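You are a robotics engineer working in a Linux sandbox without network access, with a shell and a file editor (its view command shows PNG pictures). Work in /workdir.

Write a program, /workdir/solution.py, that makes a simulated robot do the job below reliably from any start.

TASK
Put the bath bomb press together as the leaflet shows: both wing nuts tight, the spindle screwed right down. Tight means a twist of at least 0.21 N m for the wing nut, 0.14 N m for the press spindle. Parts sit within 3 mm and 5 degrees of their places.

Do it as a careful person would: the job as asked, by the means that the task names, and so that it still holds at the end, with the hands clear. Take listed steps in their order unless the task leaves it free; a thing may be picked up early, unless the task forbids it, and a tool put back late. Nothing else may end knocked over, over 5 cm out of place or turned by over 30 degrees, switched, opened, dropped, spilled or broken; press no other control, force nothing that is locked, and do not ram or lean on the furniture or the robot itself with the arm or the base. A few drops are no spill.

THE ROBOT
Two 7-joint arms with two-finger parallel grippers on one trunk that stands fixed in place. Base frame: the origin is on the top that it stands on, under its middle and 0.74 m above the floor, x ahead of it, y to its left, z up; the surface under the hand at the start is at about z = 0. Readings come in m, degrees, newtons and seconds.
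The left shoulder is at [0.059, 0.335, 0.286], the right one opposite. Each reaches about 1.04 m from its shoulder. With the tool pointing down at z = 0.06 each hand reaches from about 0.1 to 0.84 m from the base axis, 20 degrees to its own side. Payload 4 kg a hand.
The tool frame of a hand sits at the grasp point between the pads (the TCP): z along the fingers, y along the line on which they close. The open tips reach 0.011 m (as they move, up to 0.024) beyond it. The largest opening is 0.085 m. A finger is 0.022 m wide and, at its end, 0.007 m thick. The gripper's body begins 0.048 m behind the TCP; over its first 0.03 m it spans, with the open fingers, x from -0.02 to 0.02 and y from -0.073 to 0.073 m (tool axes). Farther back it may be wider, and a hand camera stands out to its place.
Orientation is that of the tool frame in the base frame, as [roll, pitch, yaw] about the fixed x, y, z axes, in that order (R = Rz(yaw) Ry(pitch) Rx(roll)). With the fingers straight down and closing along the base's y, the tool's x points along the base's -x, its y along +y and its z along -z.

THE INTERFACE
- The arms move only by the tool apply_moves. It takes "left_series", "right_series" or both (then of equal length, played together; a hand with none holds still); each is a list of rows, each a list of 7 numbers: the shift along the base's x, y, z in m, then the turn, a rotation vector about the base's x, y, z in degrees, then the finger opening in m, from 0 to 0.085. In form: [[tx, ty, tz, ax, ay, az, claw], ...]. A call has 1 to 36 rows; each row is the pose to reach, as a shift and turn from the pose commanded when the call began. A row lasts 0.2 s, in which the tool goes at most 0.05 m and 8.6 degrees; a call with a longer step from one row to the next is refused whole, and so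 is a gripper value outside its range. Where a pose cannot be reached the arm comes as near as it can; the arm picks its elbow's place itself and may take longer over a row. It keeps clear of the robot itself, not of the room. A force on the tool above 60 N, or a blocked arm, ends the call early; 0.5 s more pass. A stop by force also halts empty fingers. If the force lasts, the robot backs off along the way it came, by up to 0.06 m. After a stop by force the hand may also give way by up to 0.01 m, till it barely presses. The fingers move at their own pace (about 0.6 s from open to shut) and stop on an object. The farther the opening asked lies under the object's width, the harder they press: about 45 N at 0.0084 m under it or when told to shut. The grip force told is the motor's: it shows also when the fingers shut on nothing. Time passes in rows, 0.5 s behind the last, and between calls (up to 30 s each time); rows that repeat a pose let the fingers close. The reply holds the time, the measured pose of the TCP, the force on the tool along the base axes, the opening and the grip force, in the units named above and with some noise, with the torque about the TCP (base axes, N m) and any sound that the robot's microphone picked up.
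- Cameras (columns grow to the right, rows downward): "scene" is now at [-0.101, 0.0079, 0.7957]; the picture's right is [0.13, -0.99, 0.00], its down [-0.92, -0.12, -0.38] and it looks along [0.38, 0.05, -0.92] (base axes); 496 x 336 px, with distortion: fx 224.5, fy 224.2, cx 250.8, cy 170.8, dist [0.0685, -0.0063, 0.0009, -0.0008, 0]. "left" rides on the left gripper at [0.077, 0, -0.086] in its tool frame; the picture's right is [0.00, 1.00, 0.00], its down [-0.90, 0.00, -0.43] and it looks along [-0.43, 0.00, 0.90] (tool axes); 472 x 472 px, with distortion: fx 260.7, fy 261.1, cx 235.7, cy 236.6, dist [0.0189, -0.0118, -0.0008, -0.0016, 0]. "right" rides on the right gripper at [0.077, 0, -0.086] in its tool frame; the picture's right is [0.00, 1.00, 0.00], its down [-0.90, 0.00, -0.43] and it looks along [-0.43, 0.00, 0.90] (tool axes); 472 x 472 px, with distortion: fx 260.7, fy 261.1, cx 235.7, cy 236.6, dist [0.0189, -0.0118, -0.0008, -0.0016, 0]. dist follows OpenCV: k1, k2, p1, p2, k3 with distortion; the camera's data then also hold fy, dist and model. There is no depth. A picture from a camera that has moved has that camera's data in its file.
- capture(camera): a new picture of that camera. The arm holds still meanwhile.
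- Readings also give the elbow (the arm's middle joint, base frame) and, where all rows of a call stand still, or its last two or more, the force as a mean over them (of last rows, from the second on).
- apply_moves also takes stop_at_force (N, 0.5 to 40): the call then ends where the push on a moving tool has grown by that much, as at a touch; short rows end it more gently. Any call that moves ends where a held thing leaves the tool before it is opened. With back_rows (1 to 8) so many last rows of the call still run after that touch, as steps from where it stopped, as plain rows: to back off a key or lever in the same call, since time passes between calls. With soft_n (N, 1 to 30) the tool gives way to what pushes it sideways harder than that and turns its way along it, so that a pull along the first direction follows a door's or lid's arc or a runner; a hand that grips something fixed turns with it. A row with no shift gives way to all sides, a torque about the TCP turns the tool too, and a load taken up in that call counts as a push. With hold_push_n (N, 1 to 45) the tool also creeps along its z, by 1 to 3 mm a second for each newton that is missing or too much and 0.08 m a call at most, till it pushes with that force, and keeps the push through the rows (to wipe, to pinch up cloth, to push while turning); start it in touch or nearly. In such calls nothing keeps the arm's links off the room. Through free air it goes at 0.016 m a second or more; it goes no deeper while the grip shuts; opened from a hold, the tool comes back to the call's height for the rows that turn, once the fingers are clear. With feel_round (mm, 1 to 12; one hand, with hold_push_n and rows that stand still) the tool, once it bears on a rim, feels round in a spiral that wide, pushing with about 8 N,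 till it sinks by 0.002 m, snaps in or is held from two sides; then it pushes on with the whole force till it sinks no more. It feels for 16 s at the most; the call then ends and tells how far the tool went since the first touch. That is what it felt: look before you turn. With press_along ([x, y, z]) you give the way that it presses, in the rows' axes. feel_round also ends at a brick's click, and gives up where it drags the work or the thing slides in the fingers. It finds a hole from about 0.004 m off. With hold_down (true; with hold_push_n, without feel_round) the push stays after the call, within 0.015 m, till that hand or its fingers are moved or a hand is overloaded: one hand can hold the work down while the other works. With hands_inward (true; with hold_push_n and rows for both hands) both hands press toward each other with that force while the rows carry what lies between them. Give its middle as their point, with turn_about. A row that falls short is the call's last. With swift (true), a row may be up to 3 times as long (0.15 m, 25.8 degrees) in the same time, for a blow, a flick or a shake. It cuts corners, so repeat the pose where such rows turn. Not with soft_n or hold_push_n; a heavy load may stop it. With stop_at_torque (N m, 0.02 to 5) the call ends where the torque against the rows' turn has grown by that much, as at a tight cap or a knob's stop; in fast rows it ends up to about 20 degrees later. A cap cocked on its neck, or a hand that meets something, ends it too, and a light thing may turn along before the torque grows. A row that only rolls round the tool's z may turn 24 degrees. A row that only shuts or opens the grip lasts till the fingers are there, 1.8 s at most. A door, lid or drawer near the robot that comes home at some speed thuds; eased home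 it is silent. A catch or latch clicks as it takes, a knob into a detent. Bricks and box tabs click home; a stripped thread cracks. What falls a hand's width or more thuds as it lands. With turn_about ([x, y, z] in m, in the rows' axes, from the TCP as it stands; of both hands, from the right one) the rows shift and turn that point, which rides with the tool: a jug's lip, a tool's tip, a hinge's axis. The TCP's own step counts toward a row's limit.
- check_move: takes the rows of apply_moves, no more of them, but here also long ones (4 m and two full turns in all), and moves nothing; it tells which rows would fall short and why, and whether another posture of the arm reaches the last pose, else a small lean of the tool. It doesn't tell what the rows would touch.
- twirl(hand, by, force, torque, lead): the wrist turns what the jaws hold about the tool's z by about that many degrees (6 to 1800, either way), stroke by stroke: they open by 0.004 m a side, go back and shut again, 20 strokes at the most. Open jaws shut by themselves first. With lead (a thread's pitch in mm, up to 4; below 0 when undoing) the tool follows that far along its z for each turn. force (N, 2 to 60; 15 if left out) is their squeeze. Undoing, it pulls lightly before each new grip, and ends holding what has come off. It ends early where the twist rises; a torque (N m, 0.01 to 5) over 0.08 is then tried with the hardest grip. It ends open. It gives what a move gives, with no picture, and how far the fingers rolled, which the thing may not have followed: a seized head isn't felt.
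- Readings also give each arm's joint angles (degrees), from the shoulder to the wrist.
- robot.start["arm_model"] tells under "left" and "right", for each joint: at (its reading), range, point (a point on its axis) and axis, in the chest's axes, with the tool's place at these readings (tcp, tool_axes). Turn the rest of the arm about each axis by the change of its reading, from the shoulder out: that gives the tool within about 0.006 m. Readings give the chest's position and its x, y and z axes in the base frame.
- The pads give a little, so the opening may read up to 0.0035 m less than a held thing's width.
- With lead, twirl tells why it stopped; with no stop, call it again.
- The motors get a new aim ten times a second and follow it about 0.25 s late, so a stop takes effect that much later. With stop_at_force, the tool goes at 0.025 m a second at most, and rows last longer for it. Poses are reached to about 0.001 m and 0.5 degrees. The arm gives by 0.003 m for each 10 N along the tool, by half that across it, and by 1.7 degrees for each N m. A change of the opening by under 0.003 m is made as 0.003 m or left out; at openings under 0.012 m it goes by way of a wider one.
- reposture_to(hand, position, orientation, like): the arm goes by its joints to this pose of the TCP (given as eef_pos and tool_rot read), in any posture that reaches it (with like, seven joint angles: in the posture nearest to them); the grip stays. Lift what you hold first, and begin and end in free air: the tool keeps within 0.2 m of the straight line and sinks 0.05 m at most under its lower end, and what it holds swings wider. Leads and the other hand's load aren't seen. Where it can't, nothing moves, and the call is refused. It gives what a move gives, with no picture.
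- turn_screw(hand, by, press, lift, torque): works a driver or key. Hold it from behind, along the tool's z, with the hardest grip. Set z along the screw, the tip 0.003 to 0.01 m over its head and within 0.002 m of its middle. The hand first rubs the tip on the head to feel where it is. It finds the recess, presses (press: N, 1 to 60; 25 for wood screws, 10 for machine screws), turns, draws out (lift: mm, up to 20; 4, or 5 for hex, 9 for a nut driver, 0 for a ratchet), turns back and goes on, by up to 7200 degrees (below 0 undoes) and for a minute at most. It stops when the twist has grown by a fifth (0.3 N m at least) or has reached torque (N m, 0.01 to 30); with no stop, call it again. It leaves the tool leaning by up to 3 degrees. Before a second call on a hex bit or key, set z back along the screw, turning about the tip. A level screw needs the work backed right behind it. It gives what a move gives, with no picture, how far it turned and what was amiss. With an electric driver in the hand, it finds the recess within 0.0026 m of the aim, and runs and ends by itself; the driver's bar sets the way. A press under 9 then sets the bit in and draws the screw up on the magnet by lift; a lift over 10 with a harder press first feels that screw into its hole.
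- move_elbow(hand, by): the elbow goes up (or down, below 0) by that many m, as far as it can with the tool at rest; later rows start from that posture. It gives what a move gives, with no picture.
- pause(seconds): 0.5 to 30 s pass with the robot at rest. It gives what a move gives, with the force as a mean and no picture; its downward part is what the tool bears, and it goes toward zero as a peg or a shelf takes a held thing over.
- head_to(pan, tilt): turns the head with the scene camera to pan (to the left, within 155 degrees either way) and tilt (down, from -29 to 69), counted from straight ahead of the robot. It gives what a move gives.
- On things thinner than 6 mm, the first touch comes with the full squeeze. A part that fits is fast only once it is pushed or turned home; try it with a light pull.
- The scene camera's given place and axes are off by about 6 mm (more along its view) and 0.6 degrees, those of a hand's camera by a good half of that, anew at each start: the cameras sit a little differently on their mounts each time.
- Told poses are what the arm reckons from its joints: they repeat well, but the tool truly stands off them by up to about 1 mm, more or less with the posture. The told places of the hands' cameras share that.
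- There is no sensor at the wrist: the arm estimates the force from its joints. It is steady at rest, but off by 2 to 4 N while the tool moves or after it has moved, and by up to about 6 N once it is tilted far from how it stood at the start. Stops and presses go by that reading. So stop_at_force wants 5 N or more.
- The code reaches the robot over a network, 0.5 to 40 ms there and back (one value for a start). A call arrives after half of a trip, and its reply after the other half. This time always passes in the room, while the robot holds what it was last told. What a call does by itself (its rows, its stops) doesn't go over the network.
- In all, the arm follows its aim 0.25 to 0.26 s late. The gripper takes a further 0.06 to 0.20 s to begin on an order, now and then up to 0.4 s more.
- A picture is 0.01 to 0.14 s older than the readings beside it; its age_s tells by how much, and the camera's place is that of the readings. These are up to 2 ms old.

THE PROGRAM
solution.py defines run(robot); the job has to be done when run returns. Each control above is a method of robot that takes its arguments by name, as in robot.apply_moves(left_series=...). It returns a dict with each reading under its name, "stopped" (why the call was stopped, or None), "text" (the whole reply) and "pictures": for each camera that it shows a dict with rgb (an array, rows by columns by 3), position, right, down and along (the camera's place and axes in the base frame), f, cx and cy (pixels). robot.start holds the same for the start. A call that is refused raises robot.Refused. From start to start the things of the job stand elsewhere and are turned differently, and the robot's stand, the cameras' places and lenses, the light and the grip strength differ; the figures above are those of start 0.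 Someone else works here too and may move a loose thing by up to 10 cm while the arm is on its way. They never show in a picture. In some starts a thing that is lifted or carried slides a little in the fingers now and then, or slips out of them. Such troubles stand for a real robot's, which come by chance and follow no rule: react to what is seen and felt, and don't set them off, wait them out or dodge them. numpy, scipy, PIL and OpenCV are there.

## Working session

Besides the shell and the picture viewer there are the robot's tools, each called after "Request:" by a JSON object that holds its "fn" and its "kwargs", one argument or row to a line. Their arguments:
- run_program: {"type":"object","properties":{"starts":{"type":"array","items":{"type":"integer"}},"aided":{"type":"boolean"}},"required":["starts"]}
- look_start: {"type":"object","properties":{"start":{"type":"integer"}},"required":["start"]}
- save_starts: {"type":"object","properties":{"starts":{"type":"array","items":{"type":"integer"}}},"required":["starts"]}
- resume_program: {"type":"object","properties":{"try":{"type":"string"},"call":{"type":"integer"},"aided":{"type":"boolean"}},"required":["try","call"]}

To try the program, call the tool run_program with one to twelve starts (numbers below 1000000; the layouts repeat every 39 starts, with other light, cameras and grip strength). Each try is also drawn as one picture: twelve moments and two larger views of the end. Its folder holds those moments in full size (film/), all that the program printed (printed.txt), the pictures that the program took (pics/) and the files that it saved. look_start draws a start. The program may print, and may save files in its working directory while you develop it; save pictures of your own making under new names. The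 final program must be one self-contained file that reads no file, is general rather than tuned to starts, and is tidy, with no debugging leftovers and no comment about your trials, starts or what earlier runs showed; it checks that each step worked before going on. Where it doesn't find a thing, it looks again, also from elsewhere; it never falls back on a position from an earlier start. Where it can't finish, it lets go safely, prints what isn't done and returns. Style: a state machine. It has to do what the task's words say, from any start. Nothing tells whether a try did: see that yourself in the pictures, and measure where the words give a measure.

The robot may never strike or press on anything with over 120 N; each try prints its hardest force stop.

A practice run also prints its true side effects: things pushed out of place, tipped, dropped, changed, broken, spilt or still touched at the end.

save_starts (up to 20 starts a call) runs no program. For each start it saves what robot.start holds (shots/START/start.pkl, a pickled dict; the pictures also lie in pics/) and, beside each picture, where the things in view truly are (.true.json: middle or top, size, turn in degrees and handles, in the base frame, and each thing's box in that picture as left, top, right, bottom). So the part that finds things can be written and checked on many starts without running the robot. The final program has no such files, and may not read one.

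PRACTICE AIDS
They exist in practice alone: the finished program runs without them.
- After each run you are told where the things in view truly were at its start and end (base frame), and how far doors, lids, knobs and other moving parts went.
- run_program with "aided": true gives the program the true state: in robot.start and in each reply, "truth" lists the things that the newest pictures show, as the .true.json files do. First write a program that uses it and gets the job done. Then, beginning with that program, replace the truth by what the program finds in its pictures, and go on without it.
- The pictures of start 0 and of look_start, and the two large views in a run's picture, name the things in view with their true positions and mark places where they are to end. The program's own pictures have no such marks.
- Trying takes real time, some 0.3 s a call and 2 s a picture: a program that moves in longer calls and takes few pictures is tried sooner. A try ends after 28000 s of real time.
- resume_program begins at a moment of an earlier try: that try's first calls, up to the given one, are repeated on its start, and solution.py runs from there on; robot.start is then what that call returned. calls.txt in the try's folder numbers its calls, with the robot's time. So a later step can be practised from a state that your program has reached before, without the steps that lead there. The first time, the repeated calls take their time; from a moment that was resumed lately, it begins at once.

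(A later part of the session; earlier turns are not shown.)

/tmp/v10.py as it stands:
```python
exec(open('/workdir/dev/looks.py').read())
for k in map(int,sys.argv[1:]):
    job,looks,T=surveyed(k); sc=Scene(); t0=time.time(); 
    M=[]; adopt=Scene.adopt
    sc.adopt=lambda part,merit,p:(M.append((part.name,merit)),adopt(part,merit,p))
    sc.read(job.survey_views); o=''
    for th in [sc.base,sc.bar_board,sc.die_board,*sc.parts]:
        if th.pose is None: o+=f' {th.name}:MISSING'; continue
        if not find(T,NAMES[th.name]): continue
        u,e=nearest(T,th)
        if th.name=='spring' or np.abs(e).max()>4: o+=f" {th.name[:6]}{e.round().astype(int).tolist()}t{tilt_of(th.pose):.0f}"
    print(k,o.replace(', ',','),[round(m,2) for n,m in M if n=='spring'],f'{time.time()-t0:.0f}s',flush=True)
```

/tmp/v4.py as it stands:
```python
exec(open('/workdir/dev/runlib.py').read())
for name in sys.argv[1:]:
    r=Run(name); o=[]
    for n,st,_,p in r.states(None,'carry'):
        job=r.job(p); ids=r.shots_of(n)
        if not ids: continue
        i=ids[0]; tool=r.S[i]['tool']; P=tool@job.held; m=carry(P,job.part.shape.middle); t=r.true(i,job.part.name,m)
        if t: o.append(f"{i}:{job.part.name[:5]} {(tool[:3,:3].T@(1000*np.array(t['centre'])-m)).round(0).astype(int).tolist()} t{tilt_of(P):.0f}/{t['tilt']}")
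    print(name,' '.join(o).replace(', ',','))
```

```bash
cd /workdir && cat src/30_vision.py; cat dev/devtools.py; cat dev/ed.py; cat dev/runlib.py
```

```text
# ---------------------------------------------------------------- pictures and model fitting

def ramp(value, low, high):
    return np.clip((value - low) / (high - low), 0, 1)


def sample(image, pixels):
    """The image's values at the pixels, between pixel centres too."""
    flat = pixels.reshape(-1, 2).astype(np.float32)
    count = len(flat)
    flat = np.resize(flat, (count // 1024 + 1, 1024, 2))
    values = cv2.remap(image, flat, None, cv2.INTER_LINEAR, borderMode=cv2.BORDER_REPLICATE)
    return values.reshape(-1, *image.shape[2:])[:count].reshape(*pixels.shape[:-1], *image.shape[2:])


def told_camera(picture):
    return pose(1000 * np.array(picture["position"]),
                np.array([picture["right"], picture["down"], picture["along"]]).T)


def white_of(picture):
    """The colour of the bare table, which fills most of the picture's middle."""
    height, width = picture["rgb"].shape[:2]
    pixels = picture["rgb"][height // 6:height * 5 // 6, width // 6:width * 5 // 6]
    pixels = pixels.reshape(-1, 3).astype(float) + 1
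    pixels = pixels[pixels.sum(1) > np.median(pixels.sum(1))]
    tints = pixels / pixels.sum(1, keepdims=True)
    plain = np.abs(tints - np.median(tints, 0)).sum(1)
    return np.median(pixels[plain <= np.median(plain)], 0)


def hue_map(rgb, name):
    red, green, blue = cv2.split(cv2.GaussianBlur(rgb, (0, 0), 0.6))
    light = (red + green + blue) / 3
    warm = (red - blue) / (red + blue + 0.06)
    golden = (green - blue) / (green + blue + 0.05)
    grey = ramp(np.abs(warm), 0.24, 0.12)
    if name == "teal":
        return ramp((green + blue - 2 * red) / (green + blue + 2 * red + 0.12), 0.08, 0.2)
    if name == "yellow":
        return ramp(golden, 0.28, 0.4) * ramp(warm, 0.2, 0.3)
    if name == "brass":
        around = cv2.medianBlur((255 * np.clip(golden, 0.1, 0.24)).astype(np.uint8), 41) / np.float32(255)
        return ramp(golden - around, 0.04, 0.14) * ramp(warm, 0.15, 0.25)
    if name == "wood":
        return ramp(warm, 0.10, 0.18) * ramp(golden, 0.42, 0.32)
    if name == "dark":
        return grey * ramp(light, 0.52, 0.38)
    if name == "wire":
        disc = cv2.getStructuringElement(cv2.MORPH_ELLIPSE, (7, 7))
        slope = np.hypot(*np.gradient(rgb.mean(-1))) / (cv2.GaussianBlur(light, (0, 0), 2) + 0.15)
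        busy = cv2.morphologyEx(cv2.morphologyEx(slope, cv2.MORPH_CLOSE, disc), cv2.MORPH_OPEN, disc)
        return cv2.GaussianBlur(ramp(busy, 0.02, 0.07), (0, 0), 0.7) * ramp(np.abs(warm), 0.34, 0.22)
    return grey * ramp(light, 0.15, 0.3)


class View:
    """A white-balanced picture with its camera's pose and the solids that block it."""

    def __init__(self, picture, camera, white, blinds=()):
        self.camera, self.eye, self.blinds = camera, camera[:3, 3], list(blinds)
        self.focal = np.array([picture["f"], picture.get("fy", picture["f"])])
        self.centre = np.array([picture["cx"], picture["cy"]])
        self.lens = np.array(picture.get("dist", np.zeros(5)), float)
        self.hues = {}
        self.size = np.array(picture["rgb"].shape[1::-1])
        self.rgb = cv2.GaussianBlur((picture["rgb"] / white).astype(np.float32), (0, 0), 0.6)

    def moved(self, motion):
        """The same view in another frame."""
        other = copy.copy(self)
        other.camera = motion @ self.camera
        other.eye, other.blinds = other.camera[:3, 3], [solid.at(motion) for solid in self.blinds]
        return other

    def project(self, points):
        local = (points - self.eye) @ self.camera[:3, :3]
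        depth = np.maximum(local[..., 2], 1.0)
        u, v = (np.clip(local[..., k] / depth, -1.6, 1.6) for k in (0, 1))
        k1, k2, p1, p2 = self.lens[:4]
        square = u * u + v * v
        gain = 1 + square * (k1 + k2 * square)
        return np.stack([u * gain + 2 * p1 * u * v + p2 * (square + 2 * u * u),
                         v * gain + 2 * p2 * u * v + p1 * (square + 2 * v * v)], -1) * self.focal + self.centre

    def within(self, pixels, border=3):
        return ((pixels > border) & (pixels < self.size - 1 - border)).all(-1)

    def unblocked(self):
        """A mask of the pixels that the blinds leave free."""
        mask = np.ones(self.size[::-1], np.uint8)
        for solid in self.blinds:
            cv2.fillConvexPoly(mask, cv2.convexHull(self.project(solid.skin(15)).astype(np.int32)), 0)
        return cv2.erode(mask, np.ones((7, 7)))

    def free(self, pixels):
        return self.within(pixels) & (sample(self.unblocked, pixels) > 0)

    def across(self, points, tangents):
        """The pixels of edge points and the picture's directions across the edges there."""
        pixels = self.project(points)
        along = unit(self.project(points + 0.2 * tangents) - pixels)
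        return pixels, np.stack([along[..., 1], -along[..., 0]], -1)

    def hue(self, name):
        """How much each pixel looks like a kind of surface, from 0 to 1."""
        if name not in self.hues:
            self.hues[name] = hue_map(self.rgb, name)
        return self.hues[name]

    def edge_near(self, pixels, normals, reach, hue):
        """For each pixel the offset along its normal to the likeliest edge, and that edge's clarity."""
        offsets = np.arange(-reach - 2, reach + 2.01, 0.5)
        lines = pixels[:, None] + normals[:, None] * offsets[:, None]
        side = normals[:, None, ::-1] * [1, -1]
        profile = sum(sample(self.rgb, lines + k * side) for k in (-1, 0, 1)) / 3
        slope = np.linalg.norm(profile[:, 3:-1] - profile[:, 1:-3], axis=-1)
        clarity = slope[:, 2:-2] / (profile[:, 4:-4].mean(-1) + 0.25)
        merit = np.sqrt(clarity) * np.exp(-0.5 * (offsets[4:-4] / reach) ** 2)
        if hue not in ("steel", "wood"):
            member = sample(self.hue(hue), lines)
            merit *= 0.4 + np.abs(member[:, 8:] - member[:, :-8])
        merit *= (slope[:, 2:-2] >= slope[:, 1:-3]) & (slope[:, 2:-2] > slope[:, 3:-1])
        rows, best = np.arange(len(pixels)), merit.argmax(1)
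        a, b, c = (slope[rows, best + k] for k in (1, 2, 3))
        offset = offsets[best + 4] + np.clip(0.25 * (a - c) / np.minimum(a - 2 * b + c, -1e-6), -0.5, 0.5)
        return offset, np.where(merit[rows, best] > 0, ramp(clarity[rows, best], 0.04, 0.14), 0)


# An edge sample is a row of seven: point, tangent and a radius. With a radius, the point
# lies on a cylinder's axis and stands for its outline on one side, as a camera sees it.

def stroke(corners, spacing=4.0):
    rows = []
    for a, b in itertools.pairwise(np.asarray(corners, float)):
        count = max(1, round(np.linalg.norm(b - a) / spacing))
        rows += [[*(a + (b - a) * (k + 0.5) / count), *unit(b - a), 0] for k in range(count)]
    return np.array(rows)


def rim(radius, z, x=0.0, y=0.0, spacing=3.0):
    points = circle(radius, z, max(14, round(6.3 * radius / spacing)))
    return np.c_[points + [x, y, 0], cross(Z, points) / radius, np.zeros(len(points))]


def flanks(radius, low, high, x=0.0, y=0.0, spacing=3.0):
    axis = stroke([(x, y, low), (x, y, high)], spacing)[:, :6]
    return np.concatenate([np.c_[axis, np.full(len(axis), side * radius)] for side in (-1, 1)])


def oblong(half_x, half_y, z, x=0.0, y=0.0, spacing=5.0):
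    signs = [(-1, -1), (1, -1), (1, 1), (-1, 1), (-1, -1)]
    return stroke([(x + a * half_x, y + b * half_y, z) for a, b in signs], spacing)


class Shape:
    """A thing's solids, the edges that show in a picture, its colour and points that have it."""

    def __init__(self, solids, edges, hue=None, marks=()):
        self.solids, self.edges = solids, np.concatenate(edges)
        self.hue, self.marks = hue, np.array(marks, float)

    def at(self, p):
        return [solid.at(p) for solid in self.solids]

    def skin(self):
        return np.concatenate([solid.skin(np.clip(solid.half.max() / 4, 2, 6)) for solid in self.solids])

    def middle(self):
        bounds = np.array([solid.bounds for solid in self.solids])
        return (bounds[:, :3].min(0) + bounds[:, 3:].max(0)) / 2

    def radius(self):
        return np.linalg.norm(self.skin - self.middle, axis=1).max()

    def plan(self, p, most=60):
        """Points and tangents of the level edges that show from above."""
        points, tangents = carry(p, self.edges[:, :3]), self.edges[:, 3:6] @ p[:3, :3].T
        points += self.edges[:, 6:] * unit(cross(tangents, Z))
        seen = np.abs(tangents[:, 2]) < 0.6
        for solid in self.at(p):
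            seen[seen] = solid.distance(points[seen] + 3 * Z) > 0.3
        keep = np.unique(np.linspace(0, seen.sum() - 1, most).astype(int))
        return points[seen][keep], tangents[seen][keep]

    def colour_match(self, p, views, others=()):
        """How well the views show the shape's hue at its marks."""
        marks, values = carry(p, self.marks), [np.zeros(1)]
        for view in views:
            seen = view.free(view.project(marks))
            for solid in others:
                seen[seen] = ~solid.hides(marks[seen], view.eye)
            values.append(sample(view.hue(self.hue), view.project(marks))[seen])
        return float(np.concatenate(values).mean())

    def outline(self, p, view, others=()):
        """Points and tangents of the edges that the view shows of the shape at pose p."""
        points, tangents = carry(p, self.edges[:, :3]), self.edges[:, 3:6] @ p[:3, :3].T
        radius = self.edges[:, 6:]
        toward = view.eye - points
        toward -= tangents * (toward * tangents).sum(1, keepdims=True)
        lean = np.abs(radius) / np.maximum(np.linalg.norm(toward, axis=1, keepdims=True), 1e-6)
        points = points + np.abs(radius) * np.minimum(lean, 1) * unit(toward)
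        points += radius * np.sqrt(np.maximum(1 - lean ** 2, 0)) * cross(tangents, unit(toward))
        seen = (lean[:, 0] < 0.7) & view.within(view.project(points))
        seen &= np.linalg.norm(cross(tangents, unit(view.eye - points)), axis=1) > 0.2
        for solids, slack in ((self.at(p), 0.35), (view.blinds, -1.0), (others, 0.35)):
            for solid in solids:
                seen[seen] = ~solid.hides(points[seen], view.eye, slack)
        return points[seen], tangents[seen]


class Fit(typing.NamedTuple):
    pose: np.ndarray
    support: float
    count: int


def pixel_rates(view, points, normals, centre):
    """How the points' pixels move along the normals with a shift and a turn about the centre."""
    pixels = view.project(points)
    shift = np.stack([((view.project(points + 0.1 * axis) - pixels) * normals).sum(1) / 0.1
                      for axis in (X, Y, Z)], 1)
    return np.c_[shift, np.radians(cross(points - centre, shift))]


def fit(shape, start, views, spread, reaches=(6, 4, 2.5, 1.5, 1.5), others=(), axes=None, prior=None):
    """Draws a shape's edges onto the pictures' edges.

    spread tells how far the pose may stray from the prior: three shifts and three turns,
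    along the given axes. The fit's support is the share of the edges that were found.
    """
    prior = start if prior is None else prior
    frame = np.kron(np.eye(2), np.eye(3) if axes is None else axes)
    stiffness = frame @ np.diag(1 / np.square(spread)) @ frame.T
    p, support, count = start, 0.0, 0
    for reach in reaches:
        rates, offsets, clarity = [], [], []
        for view in views:
            points, tangents = shape.outline(p, view, others)
            if len(points):
                pixels, normals = view.across(points, tangents)
                offset, clear = view.edge_near(pixels, normals, reach, shape.hue)
                rates.append(pixel_rates(view, points, normals, p[:3, 3]))
                offsets.append(offset)
                clarity.append(clear)
        if not rates:
            return Fit(p, 0.0, 0)
        rates, offsets, clarity = map(np.concatenate, (rates, offsets, clarity))
        strayed = np.r_[p[:3, 3] - prior[:3, 3], turn_of(p[:3, :3] @ prior[:3, :3].T)]
        change = np.zeros(6)
        for scale in (reach, reach / 2, reach / 3, reach / 3):
            weights = clarity / (1 + ((offsets - rates @ change) / scale) ** 2) / scale ** 2 / 4
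            change = np.linalg.solve(rates.T @ (weights[:, None] * rates) + stiffness,
                                     rates.T @ (weights * offsets) - stiffness @ strayed)
        p = pose(p[:3, 3] + change[:3], turn(change[3:]) @ p[:3, :3])
        support = float(np.mean(clarity * np.exp(-0.5 * ((offsets - rates @ change) / 0.6) ** 2)))
        count = len(offsets)
    return Fit(p, support, count)
import pickle, time, os, sys, traceback
np.set_printoptions(precision=2,suppress=True,linewidth=200)
_print=print
def print(*a,**k):
    if not os.path.exists('log.pkl'): return _print(*a,**k)
    with open('dev.txt','a') as f: _print(*a,file=f)
NAMES={'base':'press base','leaflet':'leaflet','bar board':'bar and nut board','die board':'die and spring board','riser ring':'riser ring','lower die':'lower die','sleeve':'mould sleeve','upper die':'upper die','spring':'return spring','platen':'press platen','cross bar':'cross bar','wing nut':'wing nut','spindle':'press spindle'}
class Recorder:
    """dev only: streams every reply to log.pkl"""
    def __init__(s, robot, n=0):
        s.robot=robot; s.Refused=robot.Refused; s.n=n; s.start=robot.start; s.f=open('log.pkl','wb'); s.truth=robot.start.get('truth'); s.pics=[]
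        pickle.dump(('start',{},s.start,n),s.f)
    def __getattr__(s,name):
        def f(**kw):
            s.n+=1
            try: r=getattr(s.robot,name)(**kw)
            except s.Refused as e: r=str(e); print('    REFUSED',name,r[:200])
            pickle.dump((name,kw,r,s.n),s.f); s.f.flush()
            if isinstance(r,str): raise s.Refused(r)
            if name=='capture': s.truth=r.get('truth'); s.pics.append(s.n)
            elif name=='check_move':
                if 'short' in r['text']: print('    CHECK',s.n,r['text'][r['text'].find('(row'):][:130].replace('(1 is at the shoulder)',''))
            elif r.get('stopped') and 'as much as was asked' not in r['stopped']: print('    stop',s.n,str(r['stopped'])[:140])
            if 'sound' in r and r['sound']: print('    SOUND',s.n,r['sound'])
            if name=='reposture_to': print('    DETOUR')
            return r
        return f
VERBOSE_OFF=False
def find(truth,name): return [t for t in truth or [] if t['name']==name]
def devdraw(view,items,size=300,others=()):
    im=np.clip(view.rgb[:,:,::-1]*175,0,255).astype(np.uint8)
    pts=[view.project(sh.outline(p,view,others)[0]) for sh,p in items]
    a=np.concatenate(pts+[view.project(items[0][1][:3,3])[None]]); c=(a.min(0)+a.max(0))/2; crop=int(np.clip((a.max(0)-a.min(0)).max()*1.25,70,472))
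    x0,y0=np.clip(c-crop/2,0,view.size-crop).astype(int); S=size/crop
    im=cv2.resize(im[y0:y0+crop,x0:x0+crop],(size,size),interpolation=cv2.INTER_CUBIC)
    for k,q in enumerate(pts):
        for u in q: cv2.circle(im,tuple(np.round(((u-[x0,y0]+.5)*S-.5)*8).astype(int)),6,[(0,0,255),(0,255,0)][k%2],-1,cv2.LINE_AA,3)
    return im
class DevJob(Job):
    def enter(self,state):
        r=self.rig.robot; name=state.__name__
        print(f"[{r.n} t={self.rig.readings['time_s']:.0f} cpu={time.process_time():.0f}] {self.step} {name} {self.part.name if self.part else ''}",flush=True)
        self.checkpoint(name)
        if getattr(self,'until',None)==(self.step,name): return None
        nxt=state()
        if name=='survey':
            sc=self.scene
            print('   ',[(t.name[:6],None if t.pose is None else (*t.middle.round().astype(int).tolist(),round(tilt_of(t.pose)))) for t in [sc.leaflet,sc.base,sc.bar_board,sc.die_board,*sc.parts]])
        if name=='locate' and self.plan and nxt==self.approach:
            p=self.plan; print(f'    plan {p.arm.side} cost {p.cost:.1f} w {p.grasps.width:.0f} lean {lean_of(p.tool):.0f} yaw {lean_and_yaw(p.tool)[1]:.0f} to {p.site.anchor.name} {p.site.in_press}')
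        return nxt
    def checkpoint(self,name):
        r=self.rig.robot; self.rig.robot=None; rd=self.rig.readings; self.rig.readings={k:v for k,v in rd.items() if k!='pictures'}
        class P(pickle.Pickler):
            def persistent_id(s,o):
                if isinstance(o,(Shape,Kind)):
                    for k,v in globals().items():
                        if v is o: return k
                    for k,v in KINDS.items():
                        if v is o: return 'KINDS[%r]'%k
                if isinstance(o,type) and o.__module__==Job.__module__: return o.__name__
        os.makedirs('cp',exist_ok=True)
        try:
            with open(f'cp/{r.n:04d}_{self.step}_{name}.pkl','wb') as f: P(f).dump((name,self.__dict__))
        finally: self.rig.robot=r; self.rig.readings=rd
    def note(self,what,*w):
        if len(w)==4 and isinstance(w[3],list) and isinstance(w[3][0],View):
            merit,a,b,views=w; sh={'base':BASE,'block':BLOCK_FACE,'guide':what=='guide' and self.scene.part(self.part.kind.guide).shape}.get(what) or self.part.shape
            d=carry(b,sh.middle)-carry(a,sh.middle); o=f'    {what} {merit:.2f} moved {d} turned {turn_of(b[:3,:3]@a[:3,:3].T)}'
            if what=='seen':
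                T=find(self.rig.robot.truth,NAMES[self.part.name])
                if T: u=min(T,key=lambda u:np.linalg.norm(carry(b,sh.middle)-1000*np.array(u['centre']))); o+=f' | vs truth {carry(b,sh.middle)-1000*np.array(u["centre"])} tilt {tilt_of(b):.1f}/{u["tilt"]}'
            print(o)
            os.makedirs('fits',exist_ok=True); others=[] if what=='held' else [s for s in self.scene.standing({'base':self.scene.base,'block':self.scene.bar_board,'guide':what=='guide' and self.scene.part(self.part.kind.guide)}.get(what) or self.part)]
            cv2.imwrite(f'fits/{self.rig.robot.n:04d}_{what}.jpg',np.hstack([devdraw(v,[(sh,b)],others=others) for v in views]))
        else: print('   ',what,*[round(x,2) if isinstance(x,float) else x for x in w])
def load_checkpoint(path):
    class U(pickle.Unpickler):
        def persistent_load(s,k): return eval(k,globals())
    return U(open(path,'rb')).load()
def dev_job(robot,cls=None,resume=None):
    cls=cls or DevJob
    if not resume: job=cls(Recorder(robot)); return job,job.survey
    name,d=load_checkpoint(resume); job=cls.__new__(cls); job.__dict__.update(d)
    job.rig.robot=Recorder(robot,int(os.path.basename(resume)[:4]))
    if 'left_eef_pos' in robot.start: job.rig.readings=robot.start
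    return job,getattr(job,name)
def dev_loop(job,state):
    while state:
        job.states+=1
        if job.states>getattr(job,'most',MOST_STATES) and job.held is None: state=job.finish
        try: state=job.enter(state)
        except Setback as e: print('    SETBACK',e); job.trouble=str(e); state=job.recover if state!=job.finish else None
def run(robot):
    job,state=dev_job(robot); job.most=45; dev_loop(job,state)
def sub(path,old,new):
    s=open(path).read(); assert s.count(old)==1,(path,old[:50],s.count(old)); open(path,'w').write(s.replace(old,new))
def between(path,a,b,new):
    s=open(path).read(); i=s.index(a); j=s.index(b,i) if b else len(s); open(path,'w').write(s[:i]+new+s[j:])
J,P,K,S,A,V,T,G,H=['/workdir/src/'+f+'.py' for f in('80_job','70_plans','45_parts','60_scene','50_arm','30_vision','40_things','10_geometry','20_hand')]
# dev: views of a finished run, by call number, with the job's checkpoints
exec(open('/workdir/dev/load.py').read())
class Run:
    def __init__(s,name):
        s.d=f'/workdir/runs/{name}'; s.S={x['i']:x for x in shots(s.d+'/log.pkl')}
        s.cps=sorted(glob.glob(s.d+'/cp/*.pkl')); s.last=s.job(s.cps[-1])
    def job(s,path):
        name,st=load_checkpoint(path if '/' in path else s.d+'/cp/'+path); job=Job.__new__(Job); job.__dict__.update(st); return job
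    def states(s,step=None,name=None):
        for p in s.cps:
            n,st,nm=os.path.basename(p)[:-4].split('_')
            if (step is None or int(st) in np.atleast_1d(step)) and name in (None,nm): yield int(n),int(st),nm,p
    def view(s,i):
        x=s.S[i]; return s.last.rig.arms[x['side']=='right'].view((x['pic'],x['tool'],x['width']))
    def shots_of(s,n):
        nxt=min([m for m,_,_,_ in s.states() if m>n],default=9999); return [i for i in s.S if n<i<=nxt]
    def true(s,i,name,near):
        T=find(s.S[i]['truth'],NAMES[name]); 
        return min(T,key=lambda t:np.linalg.norm(1000*np.array(t['centre'])-near)) if T else None
```

```bash
cd /workdir && python3 dev/show.py 021_start10 | tail -120
```

```text
== 021_start10

0 SUR  [0 t0] |make34
0 SUR riser ring [42 t86]
0 LOC riser ring [82 t130] seen 0.65 e[0.6 -0.1 0.0] t12.4/12 plan right cost 13.0 w 56 lean 0 yaw 0 to table False |appr89 seen 0.76 e[0.7 -0.4 0.0] t12.4/12 |gras92 gripped 55.7 28.6 |carr97 held 0.80 |inse100 inserted 2.2 [0.5 0.2] [-2.9 0.5 1.2] |rele102
0 LOC riser ring [104 t203] seen 0.72 e[-0.2 -0.2 0.] t0.0/0 plan right cost 4.7 w 58 lean 0 yaw 40 to base True |appr110 seen 0.64 e[0.1 -0.2 0.0] t0.0/0 |gras113 gripped 57.6 27.9 |carr118 held 0.72 held 0.72 base 0.69 |inse124 inserted 0.7 [0.4 0.2] [0. -2. 5.9] |rele129 |veri131 base 0.59 seen 0.48 e[0.9 -0.2 -0.0] t0.8/0
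1 LOC lower die [138 t242] seen 0.52 e[0.3 -0.0 0.0] t0.0/0 plan left cost 11.1 w 48 lean 7 yaw 59 to base True |appr147 seen 0.49 e[0.3 -0.9 0.0] t0.0/0 |gras150 gripped 47.1 30.1 |carr155 held 0.52 held 0.58 base 0.62 |inse161 inserted 1.5 [0.6 0.1] [0.6 -1.6 0.5] |rele167 |veri169 base 0.61 seen 0.71 e[0.0 0.0 -1.3] t0.7/0
2 LOC sleeve [175 t291] seen 0.57 e[0.4 0.3 -0.0] t0.0/0 plan right cost 9.5 w 56 lean 8 yaw 67 to base True |appr183 seen 0.68 e[0.2 0.3 0.] t0.1/0 |gras186 gripped 54.7 34.3 |carr191 held 0.81 held 0.74 base 0.63 guide 0.84 |inse197 inserted 1.6 [0.5 0.7] [0.2 -1.2 9.6] |rele201 |veri203 base 0.64 seen 0.59 e[0.8 0.3 0.4] t0.1/0
3 LOC upper die [210 t337] seen 0.18 e[-38.1 209.6 -0.8] t90.9/0 seen 0.49 e[0.6 -0.4 -0.] t0.0/0
3 LOC upper die [228 t369] seen 0.50 e[0.6 -0.0 -0.] t0.0/0 plan right cost 7.5 w 18 lean 7 yaw -72 to base True |appr235 seen 0.45 e[0.4 0.5 -0.0] t0.0/0 |gras238 gripped 17.3 32.3 |carr243 held 0.61 held 0.66 base 0.65 guide 0.80 |inse249 inserted 1.2 [-0.0 0.5] [-1.6 -2.4 9.2] |rele252 |veri254 base 0.67 seen 0.61 e[0.8 0.0 -0.0] t0.6/0
4 LOC spring [260 t412] seen 0.65 e[0.0 0.0 -0.] t0.0/0 plan left cost 6.1 w 20 lean 0 yaw 114 to base True |appr268 seen 0.57 e[0.1 -0.4 0.0] t0.0/0 |gras271 gripped 19.6 30.8 |carr276 held 0.72 held 0.77 base 0.66 |inse282 inserted 108.3 [-0.5 0.1] [0.2 -2.4 -1.5] felt [2.4 -1.2 28.8] inserted 0.3 [2.0 -1.1] [5. -3.4 -1.4] |rele290 |veri292 base 0.70 seen 0.70 e[-0.8 -0.4 1.4] t0.3/0
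5 LOC spring [298 t474] seen 0.69 e[-0.1 -0.6 -0.0] t0.0/0 plan left cost 12.8 w 20 lean 15 yaw -3 to base True |appr304 seen 0.64 e[-0.4 -0.2 -0.0] t0.0/0 |gras308 gripped 19.6 27.5 |carr313 held 0.79 held 0.53 base 0.69 |inse319 inserted -0.9 [-0.0 0.1] [-0.5 -0.6 -0.6] |rele323 |veri325 base 0.68 seen 0.54 e[0.1 -0.1 0.2] t0.5/0
6 LOC platen [331 t520] seen 0.73 e[-0.2 0.1 -0.] t0.0/0 plan left cost 4.8 w 40 lean 0 yaw -111 to base True |appr337 seen 0.77 e[-0.6 0.0 -0.1] t0.0/0 |gras340 gripped 40.1 30.3 |carr345 held 0.62 held 0.67 base 0.64 |inse351 inserted -0.1 [-0.1 -0.7] [-1.4 0.2 2.9] |rele353 |veri355 base 0.68 seen 0.65 e[-0.9 -0.4 -0.1] t0.7/0
7 LOC cross bar [361 t555] seen 0.86 e[-0.1 -0.5 -0.0] t0.0/0 plan right cost 3.4 w 30 lean 0 yaw -111 to base True |appr369 seen 0.84 e[-0.0 -0.7 -0.1] t0.0/0 |gras372 gripped 30.0 34.1 |carr377 held 0.80 held 0.79 base 0.58 |inse384 inserted 1.0 [0.3 0.2] [-2.2 -2.8 4.2] |rele389 |veri391 base 0.69 seen 0.67 e[0.1 0.2 -0.2] t0.1/0
8 LOC wing nut [397 t604] seen 0.60 e[0.2 -0.1 0.9] t0.0/0 plan left cost 3.4 w 14 lean 0 yaw 69 to base True |appr403 seen 0.61 e[-0.5 1.0 0.9] t0.0/0 |gras408 gripped 14.1 29.7 |carr413 held 0.41 held 0.53 base 0.73 |inse419 inserted 1.6 [-0.0 0.0] [-0.3 -0.7 0.5] |scre424 180@5.5 180@5.0 180@4.5 TQ 60@4.3 121@4.0(0.14) 180@3.5 TQ 23@3.4 156@3.0 181@2.5 180@2.0 180@1.5F7 180@1.0F8 180@0.5F8 180@-0.0F7 TQ 55@-0.2(0.22) TQ 10@-0.2(0.53) |veri489 base 0.65 seen 0.59 e[-0.3 0.4 -1.0] t0.6/0
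9 LOC wing nut [496 t814] seen 0.59 e[0.6 0.1 1.0] t90.0/90 plan left cost 10.3 w 9 lean 0 yaw 10 to table False |appr505 seen 0.66 e[0.2 0.5 1.0] t90.0/90 |gras511 gripped 9.1 34.9 |carr516 held 0.51 |inse519 inserted 0.3 [-0.1 0.1] [0.6 -0.1 0.8] |rele521
9 LOC wing nut [523 t852] seen 0.51 e[0.4 0.2 -0.] t90.0/90 plan right cost 28.8 w 32 lean 0 yaw 150 to base False |appr531 seen 0.37 e[-0.3 0.6 -0.0] t90.0/90 |gras534 gripped 32.5 29.3 |carr539 held 0.72 held 0.67 base 0.48 |inse545 inserted 0.2 [0.0 -0.1] [0.9 -2.5 4.6] |rele547
9 LOC wing nut [549 t888] seen 0.58 e[0.2 0.2 -0.1] t0.0/0 plan right cost 4.5 w 14 lean 0 yaw 41 to base True |appr555 seen 0.60 e[0.5 -0.1 -0.1] t0.0/0 |gras558 gripped 14.1 30.1 |carr563 held 0.52 held 0.51 base 0.82 |inse570 inserted -0.7 [-0.3 -0.5] [-2.4 -3.7 5.1] |scre576 17@6.0 2@6.0 0@6.0 0@6.0 0@6.0 0@6.0 0@6.0 0@6.0(0.15) 0@6.0 0@6.0 0@6.0 0@6.0(0.12) 0@6.0(-0.10) 0@6.0 0@6.0 0@6.0 0@6.0 0@6.0 0@6.0(0.15) 0@6.0 0@6.0 0@6.0 0@6.0 0@6.0 0@6.0 0@6.0 0@6.0 0@6.0
9 LOC wing nut [662 t1006] seen 0.57 e[0.2 0.1 -1.1] t0.0/0 plan right cost 5.7 w 14 lean 0 yaw -34 to wing nut True |appr668 seen 0.56 e[-0.3 0.1 -1.1] t0.0/0 |gras672 gripped 14.1 30.8 |scre676 46@4.7(0.15) 180@4.2 180@3.6 180@3.1 180@2.6 180@2.1(-0.12) 180@1.6 180@1.1 180@0.7 180@0.1 180@-0.3 180@-0.8 TQ 154@-1.3 TQ 10@-1.3(0.21) TQ 16@-1.4(0.37) |veri739 base 0.74 seen 0.59 e[0.3 0.1 -0.5] t0.5/0
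10 LOC spindle [746 t1200] seen 0.45 e[0.8 -0.9 0.4] t75.5/75 plan right cost 22.9 w 48 lean 45 yaw 62 to bar board False |appr752 seen 0.61 e[0.7 0.6 0.2] t75.5/75 |gras755 gripped 48.1 29.1 |carr760 held 0.62 held 0.62 block 0.9 |inse767 inserted -2.1 [-0.4 0.2] [-0.5 -0.1 5.9] |rele773
10 LOC spindle [775 t1239] seen 0.58 e[-0.6 0.1 -1.6] t0.0/0 plan left cost 3.4 w 41 lean 0 yaw 49 to base True |appr783 seen 0.62 e[-0.5 0.9 -1.5] t0.0/0 |gras786 gripped 41.6 32.2 |carr791 held 0.46 held 0.45 base 0.68 guide 0.81 |inse797 inserted -2.5 [-0.8 -0.2] [-0.2 -0.5 0.] |scre801 180@28.0 180@26.0 180@24.0 TQ 167@22.1 193@20.0F6 180@18.0 TQ 13@17.8 167@16.0 181@14.0 180@12.0F6 180@10.0 TQ 20@9.8 160@8.0 TQ 30@7.6 150@6.0 TQ 173@4.0(0.24) TQ 11@3.9(1.57) |veri871 base 0.75 seen 0.58 e[-0.9 0.1 -1.2] t0.6/0 |fini878
```

```bash
cd /workdir && cat /tmp/c.py /tmp/t.py; grep -n "" runs/021_start10/dev.txt | sed -n '/\[576/,/\[662/p' | head -40; python3 /tmp/c.py 021_start10 570 586
```

```text
exec(open('/workdir/dev/load.py').read())
run,lo,hi=sys.argv[1],int(sys.argv[2]),int(sys.argv[3])
for n,k,r,i in readlog(f'runs/{run}/log.pkl'):
    if lo<=i<=hi and isinstance(r,dict) and 'left_eef_pos' in r:
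        h='left' if 'left_series' in k or k.get('hand')=='left' else 'right'
        t=tool_of(r,h); l,y=lean_and_yaw(t)
        print(i,n,h,len(k.get(h+'_series',[])),t[:3,3].round(1),'z',t[:3,2],'yaw %.0f'%y,'J',r[h+'_joint angles'],'E',r[h+'_elbow'],'F',r[h+'_force'],'w',r[h+'_gripper_width'],str(r['stopped'])[:50])
    elif lo<=i<=hi: print(i,n)
exec(open('/workdir/dev/load.py').read())
run,lo,hi=sys.argv[1],int(sys.argv[2]),int(sys.argv[3]); o=''
for n,k,r,i in readlog(f'runs/{run}/log.pkl'):
    if lo<=i<=hi and isinstance(r,dict) and n=='apply_moves':
        h='left' if 'left_series' in k else 'right'; t=tool_of(r,h); rows=k[h+'_series']
        print(i,len(rows),f"cmd{rows[-1][5]:.0f} o{1000*rows[-1][6]:.0f} yaw {lean_and_yaw(t)[1]:.1f} z{t[2,3]:.1f} Tz {r[h+'_ft_torque'][2]:.2f} w{1000*r[h+'_gripper_width']:.1f} g{r[h+'_grasp_force']:.0f}",k.get('stop_at_torque',''),'STOP' if r['stopped'] else '',r.get('sound') or '')
277:[576 t=920 cpu=111] 9 screw wing nut
278:    stroke 17.3 5.95 14.1 [-2.9 -3.4  2.2]
279:    twist 0.02
280:    stroke 2.0 5.95 14.1 [-2.  -3.6  0.9]
281:    twist 0.03
282:    stroke 0.0 5.95 14.1 [-2.6 -1.9  0.9]
283:    twist 0.01
284:    stroke 0.0 5.95 14.1 [-2.1 -1.3  0.6]
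285:    twist -0.03
286:    stroke 0.0 5.95 14.1 [-3.  -0.8  1. ]
287:    twist -0.02
288:    stroke 0.0 5.95 14.1 [-2.6 -1.7 -0.2]
289:    twist -0.05
290:    stroke 0.0 5.95 14.1 [-2.7 -0.7  0.4]
291:    twist 0.01
292:    stroke 0.0 5.95 14.1 [-3.3 -1.9 -1. ]
293:    twist 0.15
294:    stroke 0.0 5.95 14.1 [-4.3 -3.1 -1. ]
295:    twist 0.0
296:    stroke 0.0 5.95 14.1 [-2.2 -2.7  0.7]
297:    twist -0.03
298:    stroke 0.0 5.95 14.1 [-3.8 -3.3  0.6]
299:    twist -0.01
300:    stroke 0.0 5.95 14.1 [-2.2 -1.2  0.9]
301:    twist 0.12
302:    stroke 0.0 5.95 14.1 [-1.7 -3.4  1.2]
303:    twist -0.1
304:    stroke 0.0 5.95 14.1 [-2.  -3.4  0. ]
305:    twist 0.01
306:    stroke 0.0 5.95 14.1 [-1.7 -3.6  1. ]
307:    twist -0.06
308:    stroke 0.0 5.95 14.1 [-2.9 -2.8  2.1]
309:    twist 0.01
310:    stroke 0.0 5.95 14.1 [-4.6 -2.8  0.9]
311:    twist 0.0
312:    stroke 0.0 5.95 14.1 [-2.5 -1.9  1.6]
313:    twist 0.04
314:    stroke 0.0 5.95 14.1 [-1.5 -1.7  0.5]
315:    twist 0.15
316:    stroke 0.0 5.95 14.1 [-1.7 -2.2  0.1]
570 capture
571 apply_moves right 2 [168.5 209.1 197. ] z [ 0.   -0.01 -1.  ] yaw 166 J [81.3, 37.7, 4.9, 73.2, -2.9, 69.5, 89.7] E [0.1039, -0.0759, 0.619] F [-1.2, 0.5, -0.1] w 0.0141 None
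572 apply_moves right 1 [167.5 210.6 199.1] z [-0.  0. -1.] yaw 166 J [81.1, 37.5, 4.7, 73.3, -3.2, 69.3, 89.8] E [0.105, -0.078, 0.6192] F [-2.0, -1.8, -1.2] w 0.0141 None
573 apply_moves right 1 [169.  210.3 199.3] z [ 0. -0. -1.] yaw 166 J [81.2, 37.7, 4.8, 72.8, -2.9, 69.8, 89.7] E [0.105, -0.0759, 0.6181] F [-3.0, -1.6, 0.1] w 0.0141 None
574 apply_moves right 1 [167.8 209.5 198.1] z [ 0.01 -0.   -1.  ] yaw 167 J [81.5, 37.4, 4.8, 73.5, -2.5, 69.0, 89.8] E [0.1031, -0.0778, 0.6201] F [-1.1, -0.5, -0.9] w 0.0141 None
575 apply_moves right 1 [167.4 210.5 198.2] z [-0.  0. -1.] yaw 166 J [81.1, 37.5, 4.6, 73.4, -3.1, 69.1, 89.8] E [0.1051, -0.0769, 0.619] F [-2.7, 0.3, -0.2] w 0.0141 None
576 apply_moves right 7 [167.8 209.6 187.7] z [ 0.   -0.01 -1.  ] yaw 166 J [81.1, 38.2, 4.5, 74.0, -2.8, 68.1, 89.6] E [0.1062, -0.0729, 0.6159] F [-2.4, -3.7, 5.1] w 0.0141 None
577 apply_moves right 23 [167.8 209.7 187.6] z [ 0.   -0.01 -1.  ] yaw 149 J [83.2, 38.3, 8.2, 74.1, -5.2, 68.3, 74.0] E [0.0959, -0.071, 0.6159] F [-2.9, -3.4, 2.2] w 0.0141 None
578 apply_moves right 1 [167.8 209.8 187.5] z [ 0.   -0.01 -1.  ] yaw 149 J [83.1, 38.3, 8.1, 74.1, -5.2, 68.3, 74.0] E [0.097, -0.0707, 0.6151] F [-0.6, 0.0, -0.5] w 0.0441 None
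579 apply_moves right 1 [167.8 209.8 187.6] z [ 0.   -0.01 -1.  ] yaw 149 J [83.1, 38.3, 8.1, 74.1, -5.2, 68.3, 74.0] E [0.097, -0.0707, 0.6151] F [-0.5, 0.0, -0.3] w 0.0141 None
580 apply_moves right 21 [167.9 209.7 187.6] z [-0. -0. -1.] yaw 147 J [83.1, 38.2, 8.4, 74.3, -5.7, 68.1, 72.5] E [0.097, -0.0721, 0.6161] F [-2.0, -3.6, 0.9] w 0.0141 None
581 apply_moves right 1 [168.8 210.  187.6] z [ 0.  0. -1.] yaw 147 J [83.3, 38.0, 8.5, 74.6, -5.5, 67.6, 72.3] E [0.096, -0.072, 0.6172] F [-1.6, 0.0, -1.2] w 0.0441 None
582 apply_moves right 1 [168.3 209.2 187.8] z [ 0.  0. -1.] yaw 147 J [83.3, 38.0, 8.5, 74.7, -5.5, 67.7, 72.3] E [0.096, -0.0731, 0.617] F [-2.6, -2.0, 0.9] w 0.0141 None
583 apply_moves right 21 [168.3 209.2 187.8] z [ 0.  0. -1.] yaw 147 J [83.3, 38.0, 8.5, 74.6, -5.5, 67.7, 72.3] E [0.096, -0.0731, 0.617] F [-2.6, -1.9, 0.9] w 0.0141 None
584 apply_moves right 1 [168.5 209.6 187.9] z [ 0.  0. -1.] yaw 147 J [83.3, 38.1, 8.5, 74.5, -5.5, 67.8, 72.3] E [0.0959, -0.0721, 0.6172] F [-1.3, 0.6, 0.5] w 0.0441 None
585 apply_moves right 1 [168.2 209.3 188. ] z [ 0. -0. -1.] yaw 147 J [83.3, 38.1, 8.5, 74.5, -5.5, 67.9, 72.3] E [0.0959, -0.0721, 0.6172] F [-1.9, -1.1, 0.7] w 0.0141 None
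586 apply_moves right 21 [168.2 209.3 188. ] z [ 0. -0. -1.] yaw 147 J [83.3, 38.1, 8.5, 74.5, -5.5, 67.9, 72.3] E [0.0959, -0.0721, 0.6172] F [-2.1, -1.3, 0.6] w 0.0141 None
```

```bash
cd /workdir && cp /tmp/c.py /tmp/t.py /tmp/v4.py /tmp/v10.py dev/ ; cat dev/show.py; python3 /tmp/c.py 021_start10 855 873; python3 /tmp/c.py 021_start1 660 675
```

```text
import sys,re,glob
# show.py RUN [from_step to_step] [-v] : compact dev log
A=[a for a in sys.argv[1:] if a[0]!='-']; run=A[0]; lo=int(A[1]) if len(A)>1 else 0; hi=int(A[2]) if len(A)>2 else 99; V='-v' in sys.argv
for d in sorted(glob.glob(f'/workdir/runs/{run}*')):
    if '_start' in run and not d.endswith(run): continue
    print('==',d.split('/')[-1]); step=0; o=''
    for l in open(d+'/dev.txt'):
        m=re.match(r'\[(\d+) t=(\d+) cpu=(\d+)\] (\d+) (\w+) ?(.*)',l)
        if m:
            step=int(m[4])
            if lo<=step<=hi and m[5]!='choose':
                o+=(f'\n{step} {m[5][:3].upper()} {m[6]} [{m[1]} t{m[2]}]' if m[5] in('locate','survey') else f' |{m[5][:4]}{m[1]}')
        elif lo<=step<=hi and not l.startswith("    [('"):
            l=re.sub(r'\s+',' ',l.strip()).replace('[ ','[').replace(' ]',']')
            l=l.replace('; the commanded pose is now the measured one','').replace('the torque grew by the amount asked','TQ').replace('stopped in ','')
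            l=re.sub(r' \((left|right) hand\)','',l)
            if l.startswith('stroke') and not V: w=l.split(); o+=f' {float(w[1]):.0f}@{float(w[2]):.1f}'+(f'F{max(abs(float(x.strip("[]"))) for x in w[4:]):.0f}' if max(abs(float(x.strip("[]"))) for x in w[4:])>6 else ''); continue
            if l.startswith('twist'): t=float(l.split()[1]); o+=f'({t:.2f})' if abs(t)>.09 else ''; continue
            if l.endswith('TQ'): o+=' TQ'; continue
            l=re.sub(r'(-?\d+\.\d)\d+',r'\1',l) if not l.startswith(('seen','held','base','guide')) else l[:10]+re.sub(r'(-?\d+\.\d)\d+',r'\1',l[10:])
            if not V:
                if l.startswith('at '): continue
                if l.startswith(('base','guide','block','held')):
                    n=[abs(float(x)) for x in re.findall(r'-?\d+\.\d*',l[10:])]
                    if max(n)<2.5: l=l[:10].strip()
                if l.startswith('gripped'): l=' '.join(l.split()[:3])
                l=re.sub(r' turned \[.*?\]','',l) if not l.startswith('held') else l; l=re.sub(r'moved \[.*?\] \| ','',l)
            o+=' '+l.replace('moved ','').replace('vs truth ','e').replace('tilt ','t')[:150]
    print(o)
855 apply_moves left 23 [166.2 139.3 209.7] z [ 0.01  0.01 -1.  ] yaw 22 J [-46.0, -41.4, -61.6, 129.8, -36.5, 75.4, -20.0] E [-0.1421, 0.133, 0.5981] F [0.4, -1.5, -0.4] w 0.0416 stopped in row 5 (left hand): the torque grew by t
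856 apply_moves left 4 [166.1 139.4 209.7] z [ 0.01  0.01 -1.  ] yaw 16 J [-44.6, -39.6, -62.3, 129.8, -35.6, 73.8, -16.2] E [-0.1401, 0.145, 0.6061] F [0.7, 0.5, 0.4] w 0.0416 None
857 apply_moves left 1 [166.1 139.4 209.7] z [ 0.01  0.01 -1.  ] yaw 16 J [-44.6, -39.6, -62.3, 129.8, -35.6, 73.8, -16.2] E [-0.1401, 0.145, 0.6061] F [0.7, 0.0, 0.3] w 0.0644 None
858 apply_moves left 1 [166.1 139.4 209.7] z [ 0.01  0.01 -1.  ] yaw 16 J [-44.6, -39.6, -62.3, 129.8, -35.6, 73.8, -16.2] E [-0.1401, 0.145, 0.6061] F [0.9, -0.2, 0.2] w 0.0416 None
859 apply_moves left 19 [168.2 141.  209. ] z [-0.01 -0.01 -1.  ] yaw -134 J [-1.8, -6.9, -53.5, 130.1, -7.7, 54.2, 87.3] E [0.0041, 0.3359, 0.7029] F [1.4, 4.5, 0.6] w 0.0416 None
860 apply_moves left 1 [168.2 141.  209. ] z [-0.01 -0.01 -1.  ] yaw -134 J [-1.7, -6.9, -53.5, 130.1, -7.8, 54.1, 87.5] E [0.0041, 0.3359, 0.7029] F [-0.6, -1.0, -0.2] w 0.0648 None
861 apply_moves left 10 [166.2 139.  209.9] z [ 0.01  0.01 -1.  ] yaw 46 J [-51.2, -48.4, -58.0, 129.8, -39.5, 82.2, -35.6] E [-0.146, 0.087, 0.5608] F [0.3, -0.9, -1.4] w 0.0648 None
862 apply_moves left 1 [166.4 138.7 210.1] z [ 0.01  0.01 -1.  ] yaw 46 J [-51.2, -48.3, -57.9, 129.8, -39.5, 82.2, -35.6] E [-0.1461, 0.0879, 0.5609] F [1.6, -1.7, -1.4] w 0.0416 None
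863 apply_moves left 23 [168.2 141.5 209.1] z [-0.01 -0.01 -1.  ] yaw -122 J [-5.7, -8.0, -56.1, 130.3, -9.1, 54.2, 77.3] E [-0.0052, 0.3318, 0.7021] F [0.5, -0.4, 0.3] w 0.0416 stopped in row 23 (left hand): the torque grew by 
864 apply_moves left 4 [168.4 141.4 209. ] z [-0.01 -0.01 -1.  ] yaw -128 J [-4.2, -7.5, -55.1, 130.2, -8.6, 54.2, 82.0] E [-0.001, 0.3339, 0.702] F [-0.3, -0.7, 1.0] w 0.0416 None
865 apply_moves left 1 [168.5 141.3 209. ] z [-0.01 -0.01 -1.  ] yaw -128 J [-4.3, -7.4, -55.2, 130.1, -8.5, 54.3, 81.9] E [0.0001, 0.3339, 0.7019] F [0.6, -0.2, 0.4] w 0.0648 None
866 apply_moves left 10 [167.1 140.  207.4] z [ 0.01  0.01 -1.  ] yaw 52 J [-51.9, -47.8, -59.1, 129.8, -39.4, 81.7, -42.0] E [-0.141, 0.0868, 0.564] F [-1.1, -1.5, 0.2] w 0.0648 None
867 apply_moves left 1 [167.4 139.5 207.9] z [ 0.01  0.01 -1.  ] yaw 52 J [-51.8, -47.8, -59.0, 129.8, -39.4, 81.6, -42.0] E [-0.141, 0.0868, 0.565] F [1.7, -2.6, -0.5] w 0.0416 None
868 apply_moves left 24 [168.1 140.3 207.7] z [ 0.01  0.01 -1.  ] yaw 45 J [-50.2, -45.6, -60.0, 130.0, -38.6, 79.3, -37.4] E [-0.1419, 0.102, 0.5758] F [0.7, -1.1, -0.6] w 0.0416 stopped in row 3 (left hand): the torque grew by t
869 apply_moves left 4 [168.  140.2 207.5] z [ 0.01  0.01 -1.  ] yaw 41 J [-49.3, -44.3, -60.6, 130.0, -38.1, 78.1, -34.7] E [-0.1412, 0.1099, 0.5829] F [0.6, -0.8, -2.0] w 0.0431 None
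870 apply_moves left 1 [167.2 139.6 207.4] z [ 0.01  0.01 -1.  ] yaw 38 J [-48.6, -43.7, -60.9, 130.0, -37.9, 77.5, -33.1] E [-0.142, 0.1151, 0.586] F [0.0, -0.2, -1.3] w 0.064 None
871 apply_moves left 5 [167.4 139.7 242.7] z [ 0.01  0.01 -1.  ] yaw 38 J [-45.8, -42.7, -55.9, 125.2, -34.2, 82.9, -35.6] E [-0.147, 0.128, 0.5922] F [0.2, -0.8, -1.1] w 0.064 None
872 check_move
873 apply_moves left 2 [166.9 139.7 249.7] z [ 0. -0. -1.] yaw 30 J [-43.6, -40.1, -55.9, 124.3, -32.6, 82.3, -29.6] E [-0.145, 0.146, 0.604] F [0.2, 0.3, -2.0] w 0.064 None
660 apply_moves right 1 [184.3  32.1 240.9] z [ 0.03  0.01 -1.  ] yaw -168 J [34.8, 20.0, -49.1, 102.8, 18.3, 64.0, 101.8] E [0.179, -0.2571, 0.683] F [-0.4, -0.3, -2.1] w 0.0416 None
661 apply_moves right 1 [183.2  32.7 241. ] z [ 0.03  0.01 -1.  ] yaw -169 J [35.0, 20.0, -49.0, 102.8, 18.3, 64.1, 101.2] E [0.178, -0.2559, 0.6828] F [-0.1, -0.2, -2.0] w 0.0416 None
662 apply_moves right 1 [184.3  32.8 240.5] z [ 0.03  0.   -1.  ] yaw -169 J [35.5, 20.4, -48.7, 102.3, 18.7, 64.7, 100.9] E [0.1801, -0.253, 0.682] F [0.2, -0.4, -2.0] w 0.0416 None
663 apply_moves right 5 [183.9  32.4 236.4] z [ 0.03  0.01 -1.  ] yaw -168 J [35.2, 20.5, -48.8, 103.2, 18.8, 63.5, 101.1] E [0.1808, -0.2539, 0.682] F [-0.5, -1.1, 5.0] w 0.0416 None
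664 apply_moves right 23 [187.3  33.4 230.6] z [-0.04 -0.01 -1.  ] yaw 12 J [60.4, 16.6, -11.0, 102.2, 1.3, 62.9, -60.0] E [0.124, -0.2292, 0.689] F [-2.7, -0.7, -2.5] w 0.0416 None
665 apply_moves right 1 [187.3  33.5 230.7] z [-0.03 -0.01 -1.  ] yaw 12 J [60.8, 16.5, -10.9, 102.4, 1.8, 62.6, -60.5] E [0.122, -0.2301, 0.6901] F [-0.5, 0.0, -1.5] w 0.0644 None
666 apply_moves right 10 [184.9  32.7 233.4] z [ 0.03  0.01 -1.  ] yaw -168 J [23.6, 57.2, -102.7, 103.0, 56.7, 94.1, 60.4] E [0.3862, -0.202, 0.5191] F [-0.1, 0.2, -0.5] w 0.0644 None
667 apply_moves right 1 [183.6  33.3 236.8] z [ 0.03  0.01 -1.  ] yaw -168 J [23.7, 56.8, -102.8, 102.5, 56.3, 94.3, 60.7] E [0.385, -0.2021, 0.521] F [-0.1, -0.2, 0.3] w 0.0311 stopped in row 1 (right hand): the held thing left
668 apply_moves right 1 [183.7  33.3 236.8] z [ 0.03  0.01 -1.  ] yaw -168 J [23.7, 56.8, -102.8, 102.5, 56.3, 94.3, 60.7] E [0.385, -0.2021, 0.521] F [-0.3, -0.2, -0.4] w 0.064 None
669 apply_moves right 5 [183.3  33.2 271.7] z [ 0.03  0.01 -1.  ] yaw -168 J [23.4, 53.8, -104.8, 98.3, 53.3, 97.5, 63.1] E [0.3738, -0.209, 0.5389] F [-0.2, 0.3, -0.5] w 0.064 None
670 check_move
671 apply_moves right 33 [ 299.4 -540.2  330.3] z [ 0.  0. -1.] yaw -50 J [-102.1, 40.5, -108.5, 99.2, 38.0, 94.7, -57.9] E [-0.0101, -0.5898, 0.61] F [-1.3, 0.4, -0.4] w 0.064 None
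672 move_elbow right 0 [ 299.2 -540.   330.3] z [-0. -0. -1.] yaw -50 J [-107.0, 9.3, -74.2, 99.2, 9.2, 78.3, -18.7] E [0.032, -0.3872, 0.702] F [-1.1, 0.8, -0.8] w 0.064 None
673 check_move
674 apply_moves left 14 [184.9  32.4 277.8] z [ 0.  0. -1.] yaw -0 J [63.5, 4.4, -3.8, 107.6, 0.4, 68.0, -67.3] E [0.0789, 0.3041, 0.7051] F [2.1, 3.1, -0.9] w 0.0605 None
675 capture
```

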